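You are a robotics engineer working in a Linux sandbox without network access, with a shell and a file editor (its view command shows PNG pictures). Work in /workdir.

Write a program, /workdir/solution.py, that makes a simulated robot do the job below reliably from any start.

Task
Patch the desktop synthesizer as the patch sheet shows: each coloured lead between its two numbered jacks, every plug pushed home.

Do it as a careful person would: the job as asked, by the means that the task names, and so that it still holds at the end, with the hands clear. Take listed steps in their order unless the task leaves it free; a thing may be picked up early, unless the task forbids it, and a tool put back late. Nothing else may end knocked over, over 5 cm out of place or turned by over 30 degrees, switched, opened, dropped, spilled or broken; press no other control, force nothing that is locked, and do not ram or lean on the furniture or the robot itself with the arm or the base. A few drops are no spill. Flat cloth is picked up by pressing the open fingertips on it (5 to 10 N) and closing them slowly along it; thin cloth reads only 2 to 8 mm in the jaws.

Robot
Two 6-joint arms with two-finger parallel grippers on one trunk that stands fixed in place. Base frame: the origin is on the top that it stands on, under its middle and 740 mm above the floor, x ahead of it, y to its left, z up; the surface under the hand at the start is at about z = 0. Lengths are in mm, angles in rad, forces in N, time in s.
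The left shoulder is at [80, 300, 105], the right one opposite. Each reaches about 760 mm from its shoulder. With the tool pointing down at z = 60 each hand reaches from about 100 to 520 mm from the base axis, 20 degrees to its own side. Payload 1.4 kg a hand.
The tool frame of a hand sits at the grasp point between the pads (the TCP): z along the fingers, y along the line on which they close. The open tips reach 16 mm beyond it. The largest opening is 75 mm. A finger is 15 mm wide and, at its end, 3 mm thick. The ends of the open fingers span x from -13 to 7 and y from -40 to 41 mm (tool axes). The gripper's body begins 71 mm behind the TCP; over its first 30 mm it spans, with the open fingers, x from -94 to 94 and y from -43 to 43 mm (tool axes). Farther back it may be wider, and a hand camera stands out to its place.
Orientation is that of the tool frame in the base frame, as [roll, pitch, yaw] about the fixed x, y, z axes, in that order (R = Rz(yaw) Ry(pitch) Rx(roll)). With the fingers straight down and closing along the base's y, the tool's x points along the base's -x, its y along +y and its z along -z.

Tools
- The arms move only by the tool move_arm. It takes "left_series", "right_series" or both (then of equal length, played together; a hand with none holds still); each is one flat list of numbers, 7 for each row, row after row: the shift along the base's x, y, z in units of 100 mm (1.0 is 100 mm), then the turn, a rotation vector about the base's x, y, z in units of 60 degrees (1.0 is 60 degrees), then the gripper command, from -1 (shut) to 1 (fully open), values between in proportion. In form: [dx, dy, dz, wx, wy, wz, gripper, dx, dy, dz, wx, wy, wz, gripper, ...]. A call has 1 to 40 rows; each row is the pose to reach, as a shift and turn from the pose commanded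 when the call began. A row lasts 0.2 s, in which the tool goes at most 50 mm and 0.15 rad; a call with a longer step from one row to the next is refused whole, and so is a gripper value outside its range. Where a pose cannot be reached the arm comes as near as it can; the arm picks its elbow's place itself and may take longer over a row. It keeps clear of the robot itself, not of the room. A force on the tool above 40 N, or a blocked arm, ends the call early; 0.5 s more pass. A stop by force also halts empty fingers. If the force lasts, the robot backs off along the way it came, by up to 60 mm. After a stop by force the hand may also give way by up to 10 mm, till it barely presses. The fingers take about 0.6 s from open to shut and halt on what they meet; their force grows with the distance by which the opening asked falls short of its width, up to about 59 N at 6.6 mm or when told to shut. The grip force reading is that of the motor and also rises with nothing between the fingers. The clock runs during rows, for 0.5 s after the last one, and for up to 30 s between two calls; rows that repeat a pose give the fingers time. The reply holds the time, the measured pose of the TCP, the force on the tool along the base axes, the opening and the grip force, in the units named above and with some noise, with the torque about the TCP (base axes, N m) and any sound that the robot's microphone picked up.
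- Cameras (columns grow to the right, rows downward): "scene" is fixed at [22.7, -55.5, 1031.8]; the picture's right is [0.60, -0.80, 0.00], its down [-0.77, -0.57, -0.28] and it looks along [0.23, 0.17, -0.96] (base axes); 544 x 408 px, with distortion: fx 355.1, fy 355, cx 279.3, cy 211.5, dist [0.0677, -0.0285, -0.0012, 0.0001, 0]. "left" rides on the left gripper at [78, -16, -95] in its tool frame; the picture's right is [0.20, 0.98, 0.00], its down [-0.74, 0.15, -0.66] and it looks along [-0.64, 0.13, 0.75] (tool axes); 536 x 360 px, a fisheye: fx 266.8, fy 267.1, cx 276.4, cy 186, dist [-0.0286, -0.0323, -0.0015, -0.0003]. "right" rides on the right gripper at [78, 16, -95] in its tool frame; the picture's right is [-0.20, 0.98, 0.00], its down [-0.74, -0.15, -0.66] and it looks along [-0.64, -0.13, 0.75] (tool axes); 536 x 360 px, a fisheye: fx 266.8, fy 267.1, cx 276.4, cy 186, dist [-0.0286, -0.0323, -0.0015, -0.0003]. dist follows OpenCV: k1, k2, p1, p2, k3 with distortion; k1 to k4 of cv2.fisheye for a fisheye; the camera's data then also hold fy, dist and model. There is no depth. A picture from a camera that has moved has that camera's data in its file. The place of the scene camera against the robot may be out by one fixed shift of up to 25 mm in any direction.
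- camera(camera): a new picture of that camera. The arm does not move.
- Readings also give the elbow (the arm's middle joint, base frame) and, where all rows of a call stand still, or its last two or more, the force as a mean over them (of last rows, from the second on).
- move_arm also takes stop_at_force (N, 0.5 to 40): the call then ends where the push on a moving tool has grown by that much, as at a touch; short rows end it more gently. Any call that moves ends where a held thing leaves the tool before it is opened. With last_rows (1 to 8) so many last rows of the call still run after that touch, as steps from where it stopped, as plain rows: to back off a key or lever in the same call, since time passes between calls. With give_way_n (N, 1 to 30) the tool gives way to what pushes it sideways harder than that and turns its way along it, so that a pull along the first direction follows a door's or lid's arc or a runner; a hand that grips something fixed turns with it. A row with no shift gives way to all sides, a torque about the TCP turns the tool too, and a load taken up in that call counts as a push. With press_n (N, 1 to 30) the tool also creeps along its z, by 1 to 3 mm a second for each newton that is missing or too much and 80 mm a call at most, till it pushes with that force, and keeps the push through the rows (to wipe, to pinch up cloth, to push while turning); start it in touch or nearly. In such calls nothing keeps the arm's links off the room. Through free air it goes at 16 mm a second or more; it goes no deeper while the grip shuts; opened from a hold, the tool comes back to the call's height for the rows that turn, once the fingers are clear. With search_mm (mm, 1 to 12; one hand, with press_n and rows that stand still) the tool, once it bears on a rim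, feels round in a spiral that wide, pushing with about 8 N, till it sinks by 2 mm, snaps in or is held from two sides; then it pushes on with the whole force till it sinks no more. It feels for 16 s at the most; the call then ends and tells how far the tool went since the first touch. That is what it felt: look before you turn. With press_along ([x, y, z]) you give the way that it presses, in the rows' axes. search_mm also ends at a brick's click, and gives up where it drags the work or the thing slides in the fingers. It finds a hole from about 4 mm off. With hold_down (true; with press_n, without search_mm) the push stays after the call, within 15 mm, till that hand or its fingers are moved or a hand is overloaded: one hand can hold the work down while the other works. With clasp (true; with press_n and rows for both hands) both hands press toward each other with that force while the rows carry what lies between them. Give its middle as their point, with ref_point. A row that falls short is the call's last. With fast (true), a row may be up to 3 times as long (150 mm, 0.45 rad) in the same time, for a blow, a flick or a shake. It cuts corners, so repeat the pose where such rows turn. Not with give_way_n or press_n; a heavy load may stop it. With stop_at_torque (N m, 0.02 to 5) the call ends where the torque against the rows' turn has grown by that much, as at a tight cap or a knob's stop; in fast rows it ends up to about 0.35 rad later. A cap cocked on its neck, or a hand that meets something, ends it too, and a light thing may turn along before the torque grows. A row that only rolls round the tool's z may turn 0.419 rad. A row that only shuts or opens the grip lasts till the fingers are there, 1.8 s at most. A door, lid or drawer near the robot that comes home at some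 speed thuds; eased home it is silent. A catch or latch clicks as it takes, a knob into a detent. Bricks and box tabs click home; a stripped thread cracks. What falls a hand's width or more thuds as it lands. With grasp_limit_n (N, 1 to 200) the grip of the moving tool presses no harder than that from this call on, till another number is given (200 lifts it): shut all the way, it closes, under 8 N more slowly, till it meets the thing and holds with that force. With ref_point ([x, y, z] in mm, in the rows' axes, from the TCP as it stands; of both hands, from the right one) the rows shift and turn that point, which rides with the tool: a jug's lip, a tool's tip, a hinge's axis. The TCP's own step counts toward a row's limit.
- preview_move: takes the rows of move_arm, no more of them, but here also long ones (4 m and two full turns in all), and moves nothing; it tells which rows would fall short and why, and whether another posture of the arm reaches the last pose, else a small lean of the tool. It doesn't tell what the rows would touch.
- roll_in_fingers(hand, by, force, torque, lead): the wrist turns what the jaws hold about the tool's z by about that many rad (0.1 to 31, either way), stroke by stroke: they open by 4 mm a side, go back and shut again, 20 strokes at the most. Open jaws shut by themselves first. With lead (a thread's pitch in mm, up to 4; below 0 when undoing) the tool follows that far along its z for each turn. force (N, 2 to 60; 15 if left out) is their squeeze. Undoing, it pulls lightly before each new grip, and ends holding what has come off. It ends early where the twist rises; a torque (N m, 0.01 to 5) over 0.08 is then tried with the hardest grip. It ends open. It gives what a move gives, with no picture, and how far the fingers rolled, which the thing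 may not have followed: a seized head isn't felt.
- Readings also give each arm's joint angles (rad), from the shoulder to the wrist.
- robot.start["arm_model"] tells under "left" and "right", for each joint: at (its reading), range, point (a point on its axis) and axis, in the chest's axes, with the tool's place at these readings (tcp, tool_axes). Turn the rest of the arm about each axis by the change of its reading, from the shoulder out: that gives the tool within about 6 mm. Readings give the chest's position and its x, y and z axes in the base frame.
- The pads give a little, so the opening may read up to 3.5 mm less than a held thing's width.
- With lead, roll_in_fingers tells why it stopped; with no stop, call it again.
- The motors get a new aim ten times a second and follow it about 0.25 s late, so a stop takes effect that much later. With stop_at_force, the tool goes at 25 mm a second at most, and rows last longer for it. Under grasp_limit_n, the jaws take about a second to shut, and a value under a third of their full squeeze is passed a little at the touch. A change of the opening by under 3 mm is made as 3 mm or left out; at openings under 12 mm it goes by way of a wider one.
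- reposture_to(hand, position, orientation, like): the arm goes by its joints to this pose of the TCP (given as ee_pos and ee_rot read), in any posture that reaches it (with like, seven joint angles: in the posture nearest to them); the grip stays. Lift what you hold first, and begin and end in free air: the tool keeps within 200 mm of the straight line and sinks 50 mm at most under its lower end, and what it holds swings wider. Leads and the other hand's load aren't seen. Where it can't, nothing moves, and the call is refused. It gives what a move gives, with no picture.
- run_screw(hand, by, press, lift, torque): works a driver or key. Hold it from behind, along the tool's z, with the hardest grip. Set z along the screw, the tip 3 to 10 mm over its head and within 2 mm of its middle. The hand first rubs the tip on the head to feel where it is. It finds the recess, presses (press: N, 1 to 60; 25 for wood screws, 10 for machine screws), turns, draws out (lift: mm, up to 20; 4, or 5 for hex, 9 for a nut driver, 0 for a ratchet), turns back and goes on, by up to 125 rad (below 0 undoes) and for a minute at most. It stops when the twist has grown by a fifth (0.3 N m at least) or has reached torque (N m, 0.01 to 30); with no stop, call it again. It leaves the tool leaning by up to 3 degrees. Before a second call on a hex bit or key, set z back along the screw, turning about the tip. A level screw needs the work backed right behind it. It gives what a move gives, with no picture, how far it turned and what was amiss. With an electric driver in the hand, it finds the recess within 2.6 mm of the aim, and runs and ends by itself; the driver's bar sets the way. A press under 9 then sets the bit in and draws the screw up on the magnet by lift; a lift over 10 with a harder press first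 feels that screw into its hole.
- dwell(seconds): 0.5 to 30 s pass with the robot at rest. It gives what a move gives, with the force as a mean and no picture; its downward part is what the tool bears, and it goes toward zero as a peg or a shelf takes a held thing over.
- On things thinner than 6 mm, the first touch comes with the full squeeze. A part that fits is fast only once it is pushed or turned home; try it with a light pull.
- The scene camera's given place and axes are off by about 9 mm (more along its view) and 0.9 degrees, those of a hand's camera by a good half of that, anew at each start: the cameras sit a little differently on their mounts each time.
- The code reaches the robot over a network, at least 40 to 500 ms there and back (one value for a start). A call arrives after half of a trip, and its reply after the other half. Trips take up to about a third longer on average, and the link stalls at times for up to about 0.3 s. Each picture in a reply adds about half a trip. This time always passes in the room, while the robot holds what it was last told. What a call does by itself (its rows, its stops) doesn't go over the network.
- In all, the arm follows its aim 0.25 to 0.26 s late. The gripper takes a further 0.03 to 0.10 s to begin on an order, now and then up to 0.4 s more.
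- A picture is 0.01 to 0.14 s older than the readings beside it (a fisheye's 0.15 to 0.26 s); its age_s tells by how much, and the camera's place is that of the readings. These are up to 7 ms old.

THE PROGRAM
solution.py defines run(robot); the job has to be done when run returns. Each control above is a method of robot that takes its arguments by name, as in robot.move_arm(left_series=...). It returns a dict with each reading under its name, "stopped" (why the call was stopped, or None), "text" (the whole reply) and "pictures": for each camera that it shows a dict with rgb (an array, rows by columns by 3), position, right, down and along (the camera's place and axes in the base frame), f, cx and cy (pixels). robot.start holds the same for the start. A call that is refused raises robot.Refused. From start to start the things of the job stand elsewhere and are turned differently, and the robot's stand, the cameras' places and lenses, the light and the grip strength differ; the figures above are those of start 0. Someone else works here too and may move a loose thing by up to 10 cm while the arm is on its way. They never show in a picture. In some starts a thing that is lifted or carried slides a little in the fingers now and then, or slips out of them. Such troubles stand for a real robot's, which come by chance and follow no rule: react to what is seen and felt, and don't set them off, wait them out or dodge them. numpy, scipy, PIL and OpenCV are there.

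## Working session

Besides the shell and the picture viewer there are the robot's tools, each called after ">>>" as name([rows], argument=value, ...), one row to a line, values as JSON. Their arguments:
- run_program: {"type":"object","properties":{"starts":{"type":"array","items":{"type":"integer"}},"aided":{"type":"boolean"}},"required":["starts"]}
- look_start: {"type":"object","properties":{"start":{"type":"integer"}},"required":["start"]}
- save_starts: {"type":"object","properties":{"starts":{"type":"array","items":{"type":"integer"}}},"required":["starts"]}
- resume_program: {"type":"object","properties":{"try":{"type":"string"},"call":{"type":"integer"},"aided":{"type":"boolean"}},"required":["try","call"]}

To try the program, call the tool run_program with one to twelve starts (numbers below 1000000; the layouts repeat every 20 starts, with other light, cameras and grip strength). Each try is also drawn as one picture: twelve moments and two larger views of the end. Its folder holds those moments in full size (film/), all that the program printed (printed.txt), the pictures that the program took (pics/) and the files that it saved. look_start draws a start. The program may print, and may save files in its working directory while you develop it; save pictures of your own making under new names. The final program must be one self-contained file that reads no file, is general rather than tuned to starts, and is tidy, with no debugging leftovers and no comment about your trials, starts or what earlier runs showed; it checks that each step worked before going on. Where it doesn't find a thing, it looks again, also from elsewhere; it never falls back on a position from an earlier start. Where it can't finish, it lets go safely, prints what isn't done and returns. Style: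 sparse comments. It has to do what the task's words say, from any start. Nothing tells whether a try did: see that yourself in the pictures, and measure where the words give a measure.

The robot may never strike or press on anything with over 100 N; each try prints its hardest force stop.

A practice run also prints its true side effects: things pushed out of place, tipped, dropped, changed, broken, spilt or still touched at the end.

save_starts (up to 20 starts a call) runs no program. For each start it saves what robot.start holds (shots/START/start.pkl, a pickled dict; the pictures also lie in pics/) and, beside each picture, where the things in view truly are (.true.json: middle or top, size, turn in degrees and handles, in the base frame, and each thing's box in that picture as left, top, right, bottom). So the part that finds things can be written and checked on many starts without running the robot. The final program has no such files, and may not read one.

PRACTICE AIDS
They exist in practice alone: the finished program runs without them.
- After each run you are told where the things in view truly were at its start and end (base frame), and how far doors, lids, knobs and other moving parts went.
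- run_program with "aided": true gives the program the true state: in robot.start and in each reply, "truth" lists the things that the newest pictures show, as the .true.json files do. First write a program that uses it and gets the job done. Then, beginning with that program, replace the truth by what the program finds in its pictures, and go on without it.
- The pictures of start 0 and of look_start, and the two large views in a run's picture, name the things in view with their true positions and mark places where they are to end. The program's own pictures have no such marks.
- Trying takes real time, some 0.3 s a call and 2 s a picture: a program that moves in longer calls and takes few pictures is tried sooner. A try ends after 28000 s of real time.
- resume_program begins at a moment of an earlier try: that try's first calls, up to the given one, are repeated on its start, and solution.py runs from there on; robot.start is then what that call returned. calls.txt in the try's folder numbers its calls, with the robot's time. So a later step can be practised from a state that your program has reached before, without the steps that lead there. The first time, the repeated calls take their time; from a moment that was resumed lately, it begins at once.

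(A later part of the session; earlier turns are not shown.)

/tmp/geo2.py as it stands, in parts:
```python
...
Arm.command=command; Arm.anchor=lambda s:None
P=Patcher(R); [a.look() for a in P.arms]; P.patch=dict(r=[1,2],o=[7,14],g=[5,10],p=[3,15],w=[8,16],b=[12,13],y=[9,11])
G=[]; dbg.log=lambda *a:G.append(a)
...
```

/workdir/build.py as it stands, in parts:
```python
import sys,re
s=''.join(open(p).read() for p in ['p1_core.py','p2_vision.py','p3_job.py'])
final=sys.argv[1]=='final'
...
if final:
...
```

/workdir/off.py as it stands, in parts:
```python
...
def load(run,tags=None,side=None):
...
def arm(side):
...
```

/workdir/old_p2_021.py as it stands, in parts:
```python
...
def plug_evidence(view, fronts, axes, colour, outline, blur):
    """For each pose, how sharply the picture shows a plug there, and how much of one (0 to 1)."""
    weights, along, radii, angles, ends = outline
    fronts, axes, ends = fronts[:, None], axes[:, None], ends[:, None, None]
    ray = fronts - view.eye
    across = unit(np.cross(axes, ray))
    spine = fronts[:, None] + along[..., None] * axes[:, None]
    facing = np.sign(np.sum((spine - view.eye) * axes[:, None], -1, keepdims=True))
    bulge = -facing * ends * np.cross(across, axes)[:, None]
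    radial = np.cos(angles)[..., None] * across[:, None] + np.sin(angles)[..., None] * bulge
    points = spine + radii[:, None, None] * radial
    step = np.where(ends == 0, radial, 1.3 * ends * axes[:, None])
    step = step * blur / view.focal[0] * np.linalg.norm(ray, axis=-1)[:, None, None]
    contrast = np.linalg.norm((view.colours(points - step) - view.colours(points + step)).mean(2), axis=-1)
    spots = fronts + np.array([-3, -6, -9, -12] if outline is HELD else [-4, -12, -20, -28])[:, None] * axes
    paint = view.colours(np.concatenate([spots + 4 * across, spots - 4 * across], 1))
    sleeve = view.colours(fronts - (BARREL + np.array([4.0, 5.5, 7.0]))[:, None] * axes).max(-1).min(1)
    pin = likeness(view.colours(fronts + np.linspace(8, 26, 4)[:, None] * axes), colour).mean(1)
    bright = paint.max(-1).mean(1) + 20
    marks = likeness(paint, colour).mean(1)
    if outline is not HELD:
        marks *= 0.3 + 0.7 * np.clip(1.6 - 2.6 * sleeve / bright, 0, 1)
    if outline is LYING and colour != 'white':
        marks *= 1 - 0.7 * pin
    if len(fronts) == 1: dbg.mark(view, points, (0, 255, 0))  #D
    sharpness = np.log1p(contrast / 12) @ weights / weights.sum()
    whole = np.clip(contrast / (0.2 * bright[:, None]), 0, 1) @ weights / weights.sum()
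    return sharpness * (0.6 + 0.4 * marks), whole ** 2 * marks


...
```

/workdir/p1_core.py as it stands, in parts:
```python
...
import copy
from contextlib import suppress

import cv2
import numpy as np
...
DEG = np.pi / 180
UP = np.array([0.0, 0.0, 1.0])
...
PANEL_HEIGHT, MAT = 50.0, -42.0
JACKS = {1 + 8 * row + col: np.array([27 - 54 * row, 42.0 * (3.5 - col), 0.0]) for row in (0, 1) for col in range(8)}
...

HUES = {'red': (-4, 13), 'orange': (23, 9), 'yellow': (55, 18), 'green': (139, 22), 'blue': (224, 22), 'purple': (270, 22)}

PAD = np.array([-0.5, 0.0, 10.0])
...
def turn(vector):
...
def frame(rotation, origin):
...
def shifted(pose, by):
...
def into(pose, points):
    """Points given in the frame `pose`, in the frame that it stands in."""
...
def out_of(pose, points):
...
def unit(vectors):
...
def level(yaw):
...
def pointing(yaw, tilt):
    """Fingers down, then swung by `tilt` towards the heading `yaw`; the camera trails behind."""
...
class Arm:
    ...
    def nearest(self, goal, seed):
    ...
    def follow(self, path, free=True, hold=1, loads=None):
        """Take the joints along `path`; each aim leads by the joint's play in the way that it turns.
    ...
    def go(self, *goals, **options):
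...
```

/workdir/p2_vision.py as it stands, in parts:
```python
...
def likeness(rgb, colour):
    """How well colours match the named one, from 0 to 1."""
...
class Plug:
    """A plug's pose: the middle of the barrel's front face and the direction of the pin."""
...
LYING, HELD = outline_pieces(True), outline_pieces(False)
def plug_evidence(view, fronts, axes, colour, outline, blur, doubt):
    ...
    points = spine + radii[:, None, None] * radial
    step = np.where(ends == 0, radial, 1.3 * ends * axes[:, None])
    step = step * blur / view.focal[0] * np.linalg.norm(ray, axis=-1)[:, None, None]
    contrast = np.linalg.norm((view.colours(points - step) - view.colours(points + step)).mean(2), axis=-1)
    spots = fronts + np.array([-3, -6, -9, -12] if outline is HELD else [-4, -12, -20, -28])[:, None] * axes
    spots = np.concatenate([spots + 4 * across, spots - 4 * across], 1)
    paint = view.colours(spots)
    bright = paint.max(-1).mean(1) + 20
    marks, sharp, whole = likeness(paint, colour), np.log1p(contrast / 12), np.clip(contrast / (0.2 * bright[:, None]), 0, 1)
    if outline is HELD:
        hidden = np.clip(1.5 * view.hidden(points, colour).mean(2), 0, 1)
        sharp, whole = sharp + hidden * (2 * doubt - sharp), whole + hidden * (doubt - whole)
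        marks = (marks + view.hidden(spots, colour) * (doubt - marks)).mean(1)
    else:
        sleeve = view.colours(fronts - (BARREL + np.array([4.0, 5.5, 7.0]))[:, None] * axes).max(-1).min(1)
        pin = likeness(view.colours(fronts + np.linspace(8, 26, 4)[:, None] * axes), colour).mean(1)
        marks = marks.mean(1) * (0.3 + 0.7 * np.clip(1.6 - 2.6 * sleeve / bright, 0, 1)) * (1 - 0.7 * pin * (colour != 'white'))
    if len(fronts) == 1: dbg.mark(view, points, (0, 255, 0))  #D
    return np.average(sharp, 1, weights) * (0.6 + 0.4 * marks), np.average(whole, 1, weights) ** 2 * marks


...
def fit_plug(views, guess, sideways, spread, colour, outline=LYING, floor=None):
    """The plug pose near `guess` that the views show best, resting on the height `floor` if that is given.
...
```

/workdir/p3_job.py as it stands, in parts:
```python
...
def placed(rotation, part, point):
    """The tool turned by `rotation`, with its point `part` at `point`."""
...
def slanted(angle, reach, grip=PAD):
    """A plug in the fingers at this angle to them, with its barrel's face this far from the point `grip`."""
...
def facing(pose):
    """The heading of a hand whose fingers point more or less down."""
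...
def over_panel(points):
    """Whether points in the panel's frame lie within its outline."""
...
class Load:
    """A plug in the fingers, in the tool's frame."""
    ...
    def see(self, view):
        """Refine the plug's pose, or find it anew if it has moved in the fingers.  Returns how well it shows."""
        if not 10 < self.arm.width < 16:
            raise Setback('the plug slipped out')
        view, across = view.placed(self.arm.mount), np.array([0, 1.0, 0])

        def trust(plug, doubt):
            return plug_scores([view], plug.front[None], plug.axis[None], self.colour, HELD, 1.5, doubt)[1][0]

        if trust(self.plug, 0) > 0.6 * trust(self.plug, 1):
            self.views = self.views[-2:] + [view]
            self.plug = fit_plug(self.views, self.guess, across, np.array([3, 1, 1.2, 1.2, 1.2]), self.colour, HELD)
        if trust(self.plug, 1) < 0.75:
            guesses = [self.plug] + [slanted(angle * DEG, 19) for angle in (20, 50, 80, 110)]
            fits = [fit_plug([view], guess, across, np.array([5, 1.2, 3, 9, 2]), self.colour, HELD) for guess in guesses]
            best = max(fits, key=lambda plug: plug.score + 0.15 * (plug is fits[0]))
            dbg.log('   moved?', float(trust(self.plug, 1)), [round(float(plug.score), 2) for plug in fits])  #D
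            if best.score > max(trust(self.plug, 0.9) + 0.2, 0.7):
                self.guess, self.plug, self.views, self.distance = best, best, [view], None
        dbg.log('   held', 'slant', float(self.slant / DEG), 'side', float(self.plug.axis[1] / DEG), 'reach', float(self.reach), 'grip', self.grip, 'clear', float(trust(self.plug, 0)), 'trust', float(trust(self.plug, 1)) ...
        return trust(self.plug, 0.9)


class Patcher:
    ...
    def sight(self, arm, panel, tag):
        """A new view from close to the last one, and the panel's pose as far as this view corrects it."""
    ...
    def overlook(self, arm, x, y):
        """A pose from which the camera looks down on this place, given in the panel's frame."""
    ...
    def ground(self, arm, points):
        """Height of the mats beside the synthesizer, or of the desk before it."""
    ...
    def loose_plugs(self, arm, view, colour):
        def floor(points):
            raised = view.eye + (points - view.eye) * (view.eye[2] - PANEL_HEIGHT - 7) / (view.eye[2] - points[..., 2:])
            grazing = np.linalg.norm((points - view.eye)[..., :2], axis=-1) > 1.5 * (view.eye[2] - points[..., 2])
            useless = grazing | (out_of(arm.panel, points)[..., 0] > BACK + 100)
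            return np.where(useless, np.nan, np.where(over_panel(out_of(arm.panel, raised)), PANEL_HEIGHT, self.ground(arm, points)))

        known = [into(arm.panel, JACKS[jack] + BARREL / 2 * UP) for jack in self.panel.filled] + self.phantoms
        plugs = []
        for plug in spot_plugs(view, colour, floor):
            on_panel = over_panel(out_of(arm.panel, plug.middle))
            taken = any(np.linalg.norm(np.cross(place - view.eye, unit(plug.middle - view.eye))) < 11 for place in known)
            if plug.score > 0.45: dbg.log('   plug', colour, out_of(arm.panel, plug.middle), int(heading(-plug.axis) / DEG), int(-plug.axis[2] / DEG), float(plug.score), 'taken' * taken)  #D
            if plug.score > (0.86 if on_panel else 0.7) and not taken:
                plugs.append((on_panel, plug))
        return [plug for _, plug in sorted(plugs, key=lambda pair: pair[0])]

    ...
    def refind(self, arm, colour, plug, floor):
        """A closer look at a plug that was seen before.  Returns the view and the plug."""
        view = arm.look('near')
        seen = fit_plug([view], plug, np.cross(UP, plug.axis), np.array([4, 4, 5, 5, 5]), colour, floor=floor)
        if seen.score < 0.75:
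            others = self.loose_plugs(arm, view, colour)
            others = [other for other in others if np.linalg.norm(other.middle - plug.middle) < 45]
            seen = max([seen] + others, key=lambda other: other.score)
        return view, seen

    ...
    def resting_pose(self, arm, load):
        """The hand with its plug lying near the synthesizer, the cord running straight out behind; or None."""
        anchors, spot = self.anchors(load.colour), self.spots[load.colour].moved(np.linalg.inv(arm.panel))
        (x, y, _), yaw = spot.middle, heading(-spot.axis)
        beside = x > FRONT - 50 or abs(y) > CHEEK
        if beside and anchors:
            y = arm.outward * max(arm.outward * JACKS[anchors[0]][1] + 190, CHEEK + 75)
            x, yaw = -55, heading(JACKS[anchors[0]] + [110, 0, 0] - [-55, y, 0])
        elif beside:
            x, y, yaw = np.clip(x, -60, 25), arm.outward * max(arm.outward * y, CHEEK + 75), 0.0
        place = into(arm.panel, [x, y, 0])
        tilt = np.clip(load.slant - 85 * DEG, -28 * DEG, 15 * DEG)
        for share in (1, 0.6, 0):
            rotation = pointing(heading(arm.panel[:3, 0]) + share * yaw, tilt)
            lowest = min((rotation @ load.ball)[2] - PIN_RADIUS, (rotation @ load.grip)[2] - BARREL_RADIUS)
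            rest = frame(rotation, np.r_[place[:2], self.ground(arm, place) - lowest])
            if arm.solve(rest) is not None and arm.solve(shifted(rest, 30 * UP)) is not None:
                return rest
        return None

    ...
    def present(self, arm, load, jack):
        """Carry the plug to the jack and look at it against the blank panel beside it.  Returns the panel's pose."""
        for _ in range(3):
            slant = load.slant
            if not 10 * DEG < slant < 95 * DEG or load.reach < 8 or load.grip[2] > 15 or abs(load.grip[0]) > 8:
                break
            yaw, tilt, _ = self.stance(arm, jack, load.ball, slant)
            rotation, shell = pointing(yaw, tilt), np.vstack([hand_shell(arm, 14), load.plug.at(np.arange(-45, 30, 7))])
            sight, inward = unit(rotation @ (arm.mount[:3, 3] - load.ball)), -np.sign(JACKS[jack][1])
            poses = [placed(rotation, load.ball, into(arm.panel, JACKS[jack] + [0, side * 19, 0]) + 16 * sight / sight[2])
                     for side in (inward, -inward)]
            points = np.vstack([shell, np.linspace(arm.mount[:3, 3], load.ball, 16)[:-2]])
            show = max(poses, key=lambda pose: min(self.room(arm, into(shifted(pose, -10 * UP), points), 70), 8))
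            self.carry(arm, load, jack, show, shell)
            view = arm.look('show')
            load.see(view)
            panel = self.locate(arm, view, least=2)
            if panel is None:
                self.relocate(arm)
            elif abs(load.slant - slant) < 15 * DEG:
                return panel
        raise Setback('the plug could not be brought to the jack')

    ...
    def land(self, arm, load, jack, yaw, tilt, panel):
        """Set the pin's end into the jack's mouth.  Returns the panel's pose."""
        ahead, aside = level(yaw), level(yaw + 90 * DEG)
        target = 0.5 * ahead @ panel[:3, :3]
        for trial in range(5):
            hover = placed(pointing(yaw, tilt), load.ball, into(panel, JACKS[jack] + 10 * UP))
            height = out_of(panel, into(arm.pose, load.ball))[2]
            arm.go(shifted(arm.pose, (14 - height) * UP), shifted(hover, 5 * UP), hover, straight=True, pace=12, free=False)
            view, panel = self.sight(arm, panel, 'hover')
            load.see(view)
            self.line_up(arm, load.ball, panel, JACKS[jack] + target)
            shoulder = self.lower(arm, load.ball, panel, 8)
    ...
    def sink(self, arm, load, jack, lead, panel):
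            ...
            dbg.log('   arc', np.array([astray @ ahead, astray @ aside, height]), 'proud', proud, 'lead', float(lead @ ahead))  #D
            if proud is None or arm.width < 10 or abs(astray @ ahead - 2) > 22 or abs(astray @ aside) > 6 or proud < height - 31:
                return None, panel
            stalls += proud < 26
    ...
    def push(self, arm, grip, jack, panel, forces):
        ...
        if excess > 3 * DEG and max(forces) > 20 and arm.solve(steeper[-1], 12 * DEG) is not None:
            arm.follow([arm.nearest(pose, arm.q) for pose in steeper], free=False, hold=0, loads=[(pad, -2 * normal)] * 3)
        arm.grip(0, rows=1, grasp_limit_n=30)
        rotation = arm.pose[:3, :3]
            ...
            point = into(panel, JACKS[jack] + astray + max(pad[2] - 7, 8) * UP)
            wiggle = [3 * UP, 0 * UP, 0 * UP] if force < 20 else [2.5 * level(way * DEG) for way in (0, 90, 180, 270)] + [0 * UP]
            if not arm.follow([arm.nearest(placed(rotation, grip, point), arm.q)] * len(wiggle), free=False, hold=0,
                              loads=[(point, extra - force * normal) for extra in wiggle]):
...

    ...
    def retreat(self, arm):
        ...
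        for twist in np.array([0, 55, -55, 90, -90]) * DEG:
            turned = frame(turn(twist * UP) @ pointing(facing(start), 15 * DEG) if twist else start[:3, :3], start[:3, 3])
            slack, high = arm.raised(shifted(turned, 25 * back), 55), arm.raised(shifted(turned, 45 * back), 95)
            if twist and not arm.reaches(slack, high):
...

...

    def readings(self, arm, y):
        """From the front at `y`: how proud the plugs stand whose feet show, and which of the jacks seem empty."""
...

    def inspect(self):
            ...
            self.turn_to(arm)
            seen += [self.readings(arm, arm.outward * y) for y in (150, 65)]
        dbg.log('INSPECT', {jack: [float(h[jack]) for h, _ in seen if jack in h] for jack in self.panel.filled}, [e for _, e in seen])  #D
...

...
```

```bash
cd /workdir && python - <<'E'
def edit(path,pairs):
    s=open(path).read()
    for a,b in pairs:
        assert s.count(a)==1,(a,s.count(a)); s=s.replace(a,b)
    open(path,'w').write(s)
edit('p1_core.py',[("""'green': (139, 22), 'blue'""","""\n        'green': (139, 22), 'blue'"""),("(55, 18), \n","(55, 18),\n"),
 ("HUES = {","# The middle and the half width of each colour's range of hues, in degrees.\nHUES = {")])
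edit('p2_vision.py',[("""    marks, sharp, whole = likeness(paint, colour), np.log1p(contrast / 12), np.clip(contrast / (0.2 * bright[:, None]), 0, 1)
""","""    marks = likeness(paint, colour)
    sharp, whole = np.log1p(contrast / 12), np.clip(contrast / (0.2 * bright[:, None]), 0, 1)
"""),
("""        marks = marks.mean(1) * (0.3 + 0.7 * np.clip(1.6 - 2.6 * sleeve / bright, 0, 1)) * (1 - 0.7 * pin * (colour != 'white'))
""","""        dark_sleeve, bare_pin = np.clip(1.6 - 2.6 * sleeve / bright, 0, 1), 1 - 0.7 * pin * (colour != 'white')
        marks = marks.mean(1) * (0.3 + 0.7 * dark_sleeve) * bare_pin
""")])
edit('p3_job.py',[("""            fits = [fit_plug([view], guess, across, np.array([5, 1.2, 3, 9, 2]), self.colour, HELD) for guess in guesses]""",
"""            fits = [fit_plug([view], guess, across, [5, 1.2, 3, 9, 2], self.colour, HELD) for guess in guesses]"""),
("np.array([3, 1, 1.2, 1.2, 1.2])","[3, 1, 1.2, 1.2, 1.2]"),("np.array([4, 4, 5, 5, 5])","[4, 4, 5, 5, 5]"),
("""            return np.where(useless, np.nan, np.where(over_panel(out_of(arm.panel, raised)), PANEL_HEIGHT, self.ground(arm, points)))
""","""            heights = np.where(over_panel(out_of(arm.panel, raised)), PANEL_HEIGHT, self.ground(arm, points))
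            return np.where(useless, np.nan, heights)
"""),
("""            on_panel = over_panel(out_of(arm.panel, plug.middle))
            taken = any(np.linalg.norm(np.cross(place - view.eye, unit(plug.middle - view.eye))) < 11 for place in known)
""","""            on_panel, sight = over_panel(out_of(arm.panel, plug.middle)), unit(plug.middle - view.eye)
            taken = any(np.linalg.norm(np.cross(place - view.eye, sight)) < 11 for place in known)
"""),
("""            poses = [placed(rotation, load.ball, into(arm.panel, JACKS[jack] + [0, side * 19, 0]) + 16 * sight / sight[2])
                     for side in (inward, -inward)]
""","""            spots = into(arm.panel, JACKS[jack] + [[0, 19 * inward, 0], [0, -19 * inward, 0]])
            poses = [placed(rotation, load.ball, spot + 16 * sight / sight[2]) for spot in spots]
"""),
("""            height = out_of(panel, into(arm.pose, load.ball))[2]
            arm.go(shifted(arm.pose, (14 - height) * UP), shifted(hover, 5 * UP), hover, straight=True, pace=12, free=False)
""","""            lifted = shifted(arm.pose, (14 - out_of(panel, into(arm.pose, load.ball))[2]) * UP)
            arm.go(lifted, shifted(hover, 5 * UP), hover, straight=True, pace=12, free=False)
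"""),
("""            if proud is None or arm.width < 10 or abs(astray @ ahead - 2) > 22 or abs(astray @ aside) > 6 or proud < height - 31:
""","""            lost = arm.width < 10 or abs(astray @ ahead - 2) > 22 or abs(astray @ aside) > 6
            if lost or proud is None or proud < height - 31:
"""),
("""            arm.follow([arm.nearest(pose, arm.q) for pose in steeper], free=False, hold=0, loads=[(pad, -2 * normal)] * 3)
""","""            path = [arm.nearest(pose, arm.q) for pose in steeper]
            arm.follow(path, free=False, hold=0, loads=[(pad, -2 * normal)] * len(path))
"""),
("""            wiggle = [3 * UP, 0 * UP, 0 * UP] if force < 20 else [2.5 * level(way * DEG) for way in (0, 90, 180, 270)] + [0 * UP]
""","""            wiggle = [3 * UP, 0, 0] if force < 20 else [2.5 * level(way * DEG) for way in (0, 90, 180, 270)] + [0]
"""),
("""            turned = frame(turn(twist * UP) @ pointing(facing(start), 15 * DEG) if twist else start[:3, :3], start[:3, 3])
""","""            turned = frame(pointing(facing(start) + twist, 15 * DEG), start[:3, 3]) if twist else start
"""),
("def readings(self, arm, y):","def plug_heights(self, arm, y):"),("self.readings(arm, arm.outward * y)","self.plug_heights(arm, arm.outward * y)"),
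])
E
python build.py final; awk 'length>120{print FILENAME":"FNR": "$0}' solution.py; python lint.py 2>&1 | head -20; python build.py dev; sed -i "s/P.patch=dict(r=\[1,2\]/P.patch=dict(r=[1,2]/" /tmp/geo2.py; python /tmp/geo2.py | grep -v '\[\[\['; cat > /tmp/geo3.py <<'E'
exec(open('/tmp/geo2.py').read().split('seq=')[0])
for c in ((270,0),(320,100),(270,100),(270,-100),(320,-50)):
    for a in P.arms: a.panel=frame(np.eye(3),[*c,50])
    out=[]
    for a in P.arms:
        for x,y in [(-125, 160), (-110, -10)]:
            g=P.overlook(a,x,a.outward*y)
            if g is None: out.append(None); continue
            eye=out_of(a.panel,(g@a.mount)[:3,3]); out.append((int(facing(g)/DEG),int(np.degrees(np.arccos(-g[2,2]))),eye.round().astype(int).tolist()))
    print(c,out)
a=P.arms[0]; P.panel.filled={7:'o'}
for sp in ([-150,-170,-43],[0,300,-35]):
    P.spots['o']=Plug(into(a.panel,sp),level(150*DEG)); r=P.resting_pose(a,Load(a,'o',slanted(67*DEG,19))); print(None if r is None else (out_of(a.panel,r[:3,3]),facing(r)/DEG))
E
python /tmp/geo3.py
```

```text
1656 lines
unused self _steps
unused margin reaches
unused times route
unused image numbers_agree
unused self places
unused offsets errors
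unused panel errors
unused fronts plug_scores
unused axes plug_scores
unused colour plug_scores
unused outline plug_scores
unused blur plug_scores
unused doubt plug_scores
unused light standing_height
unused points paper_tint
unused arm hand_shell
unused opening hand_shell
unused thickness hand_shell
unused x hand_shell
unused readings __init__
1697 lines
(270, 0)  1:16/29c1/0 2:16/29c3/55 14:-16/29c1/55 7:24/29c2/55 10:16/29c3/55 5:16/29c4/55 15:-16/29c2/55 3:-16/29c3/55 8:-16/29c1/55 16:-16/29c2/55 12:16/29c3/55 13:16/29c4/55 9:16/29c2/55 11:16/29c3/55 4.3s
(320, 100)  1:16/29c1/0 2:16/29c3/55 14:-16/29c1/55 7:24/29c2/55 10:16/29c3/55 5:16/29c4/55 15:-16/29c2/55 3:8/36c3/55 8:-16/29c1/55 16:-16/29c2/55 12:16/29c3/55 13:16/29c4/55 9:16/29c2/55 11:16/29c3/55 4.5s
(270, 100)  1:16/29c1/0 2:16/29c3/55 14:-16/29c1/42 7:24/29c2/55 10:16/29c3/55 5:16/29c4/55 15:-16/29c2/55 3:16/29c4/55 8:-16/29c1/55 16:-16/29c2/55 12:16/29c3/55 13:16/29c4/55 9:16/29c2/55 11:16/29c3/55 4.7s
(270, -100)  1:16/29c1/0 2:16/29c4/55 14:-16/29c1/55 7:24/29c2/55 10:16/29c3/55 5:8/29c4/55 15:-16/29c2/55 3:-16/29c3/55 8:-16/29c1/55 16:-16/29c2/55 12:16/29c3/0 13:8/29c4/55 9:16/29c2/55 11:16/29c4/55 4.6s
(320, -50)  1:16/29c1/0 2:16/29c4/55 14:-16/29c1/55 7:24/29c2/55 10:16/29c3/55 5:16/29c4/55 15:-16/29c2/55 3:-16/29c3/55 8:-16/29c1/55 16:-16/29c2/55 12:16/29c3/55 13:16/29c4/55 9:16/29c2/55 11:16/29c3/55 3.8s
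(270, 0) [None, (-72, 12, [-165, 112, 214]), None, (72, 12, [-166, -112, 214])]
(320, 100) [None, (-54, 12, [-199, 90, 214]), (60, 12, [-204, -268, 214]), (69, 24, [-191, -165, 191])]
(270, 100) [None, (-64, 12, [-180, 104, 214]), (70, 12, [-185, -280, 214]), (76, 24, [-171, -173, 191])]
(270, -100) [(-70, 12, [-183, 280, 214]), (-76, 24, [-170, 173, 191]), None, (64, 12, [-182, -104, 214])]
(320, -50) [(-54, 12, [-214, 260, 214]), (-67, 12, [-175, 107, 214]), None, (60, 11, [-191, -98, 214])]
None
(array([-55. , 263. , -25.3]), np.float64(-62.44718842328219))
```

```bash
cd /workdir && python - <<'E'
def edit(path,pairs):
    s=open(path).read()
    for a,b in pairs:
        assert s.count(a)==1,(a,s.count(a)); s=s.replace(a,b)
    open(path,'w').write(s)
edit('p1_core.py',[("from contextlib import suppress\n","from contextlib import suppress\nfrom itertools import product\n")])
edit('p3_job.py',[("""        tilt = np.clip(load.slant - 85 * DEG, -28 * DEG, 15 * DEG)
        for share in (1, 0.6, 0):
""","""        for tilt, share in product(np.clip(load.slant - np.array([85, 70, 55]) * DEG, -28 * DEG, None), (1, 0.6, 0)):
""")])
E
python build.py dev; python /tmp/geo3.py | tail -2; sed -i 's/^FAILS=\[0\]; CAP=.*/FAILS=[0]; CAP=(8,1500)/' dbg.py
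```

```text
1697 lines
None
(array([-55. , 263. , -25.3]), np.float64(-62.44718842328219))
```

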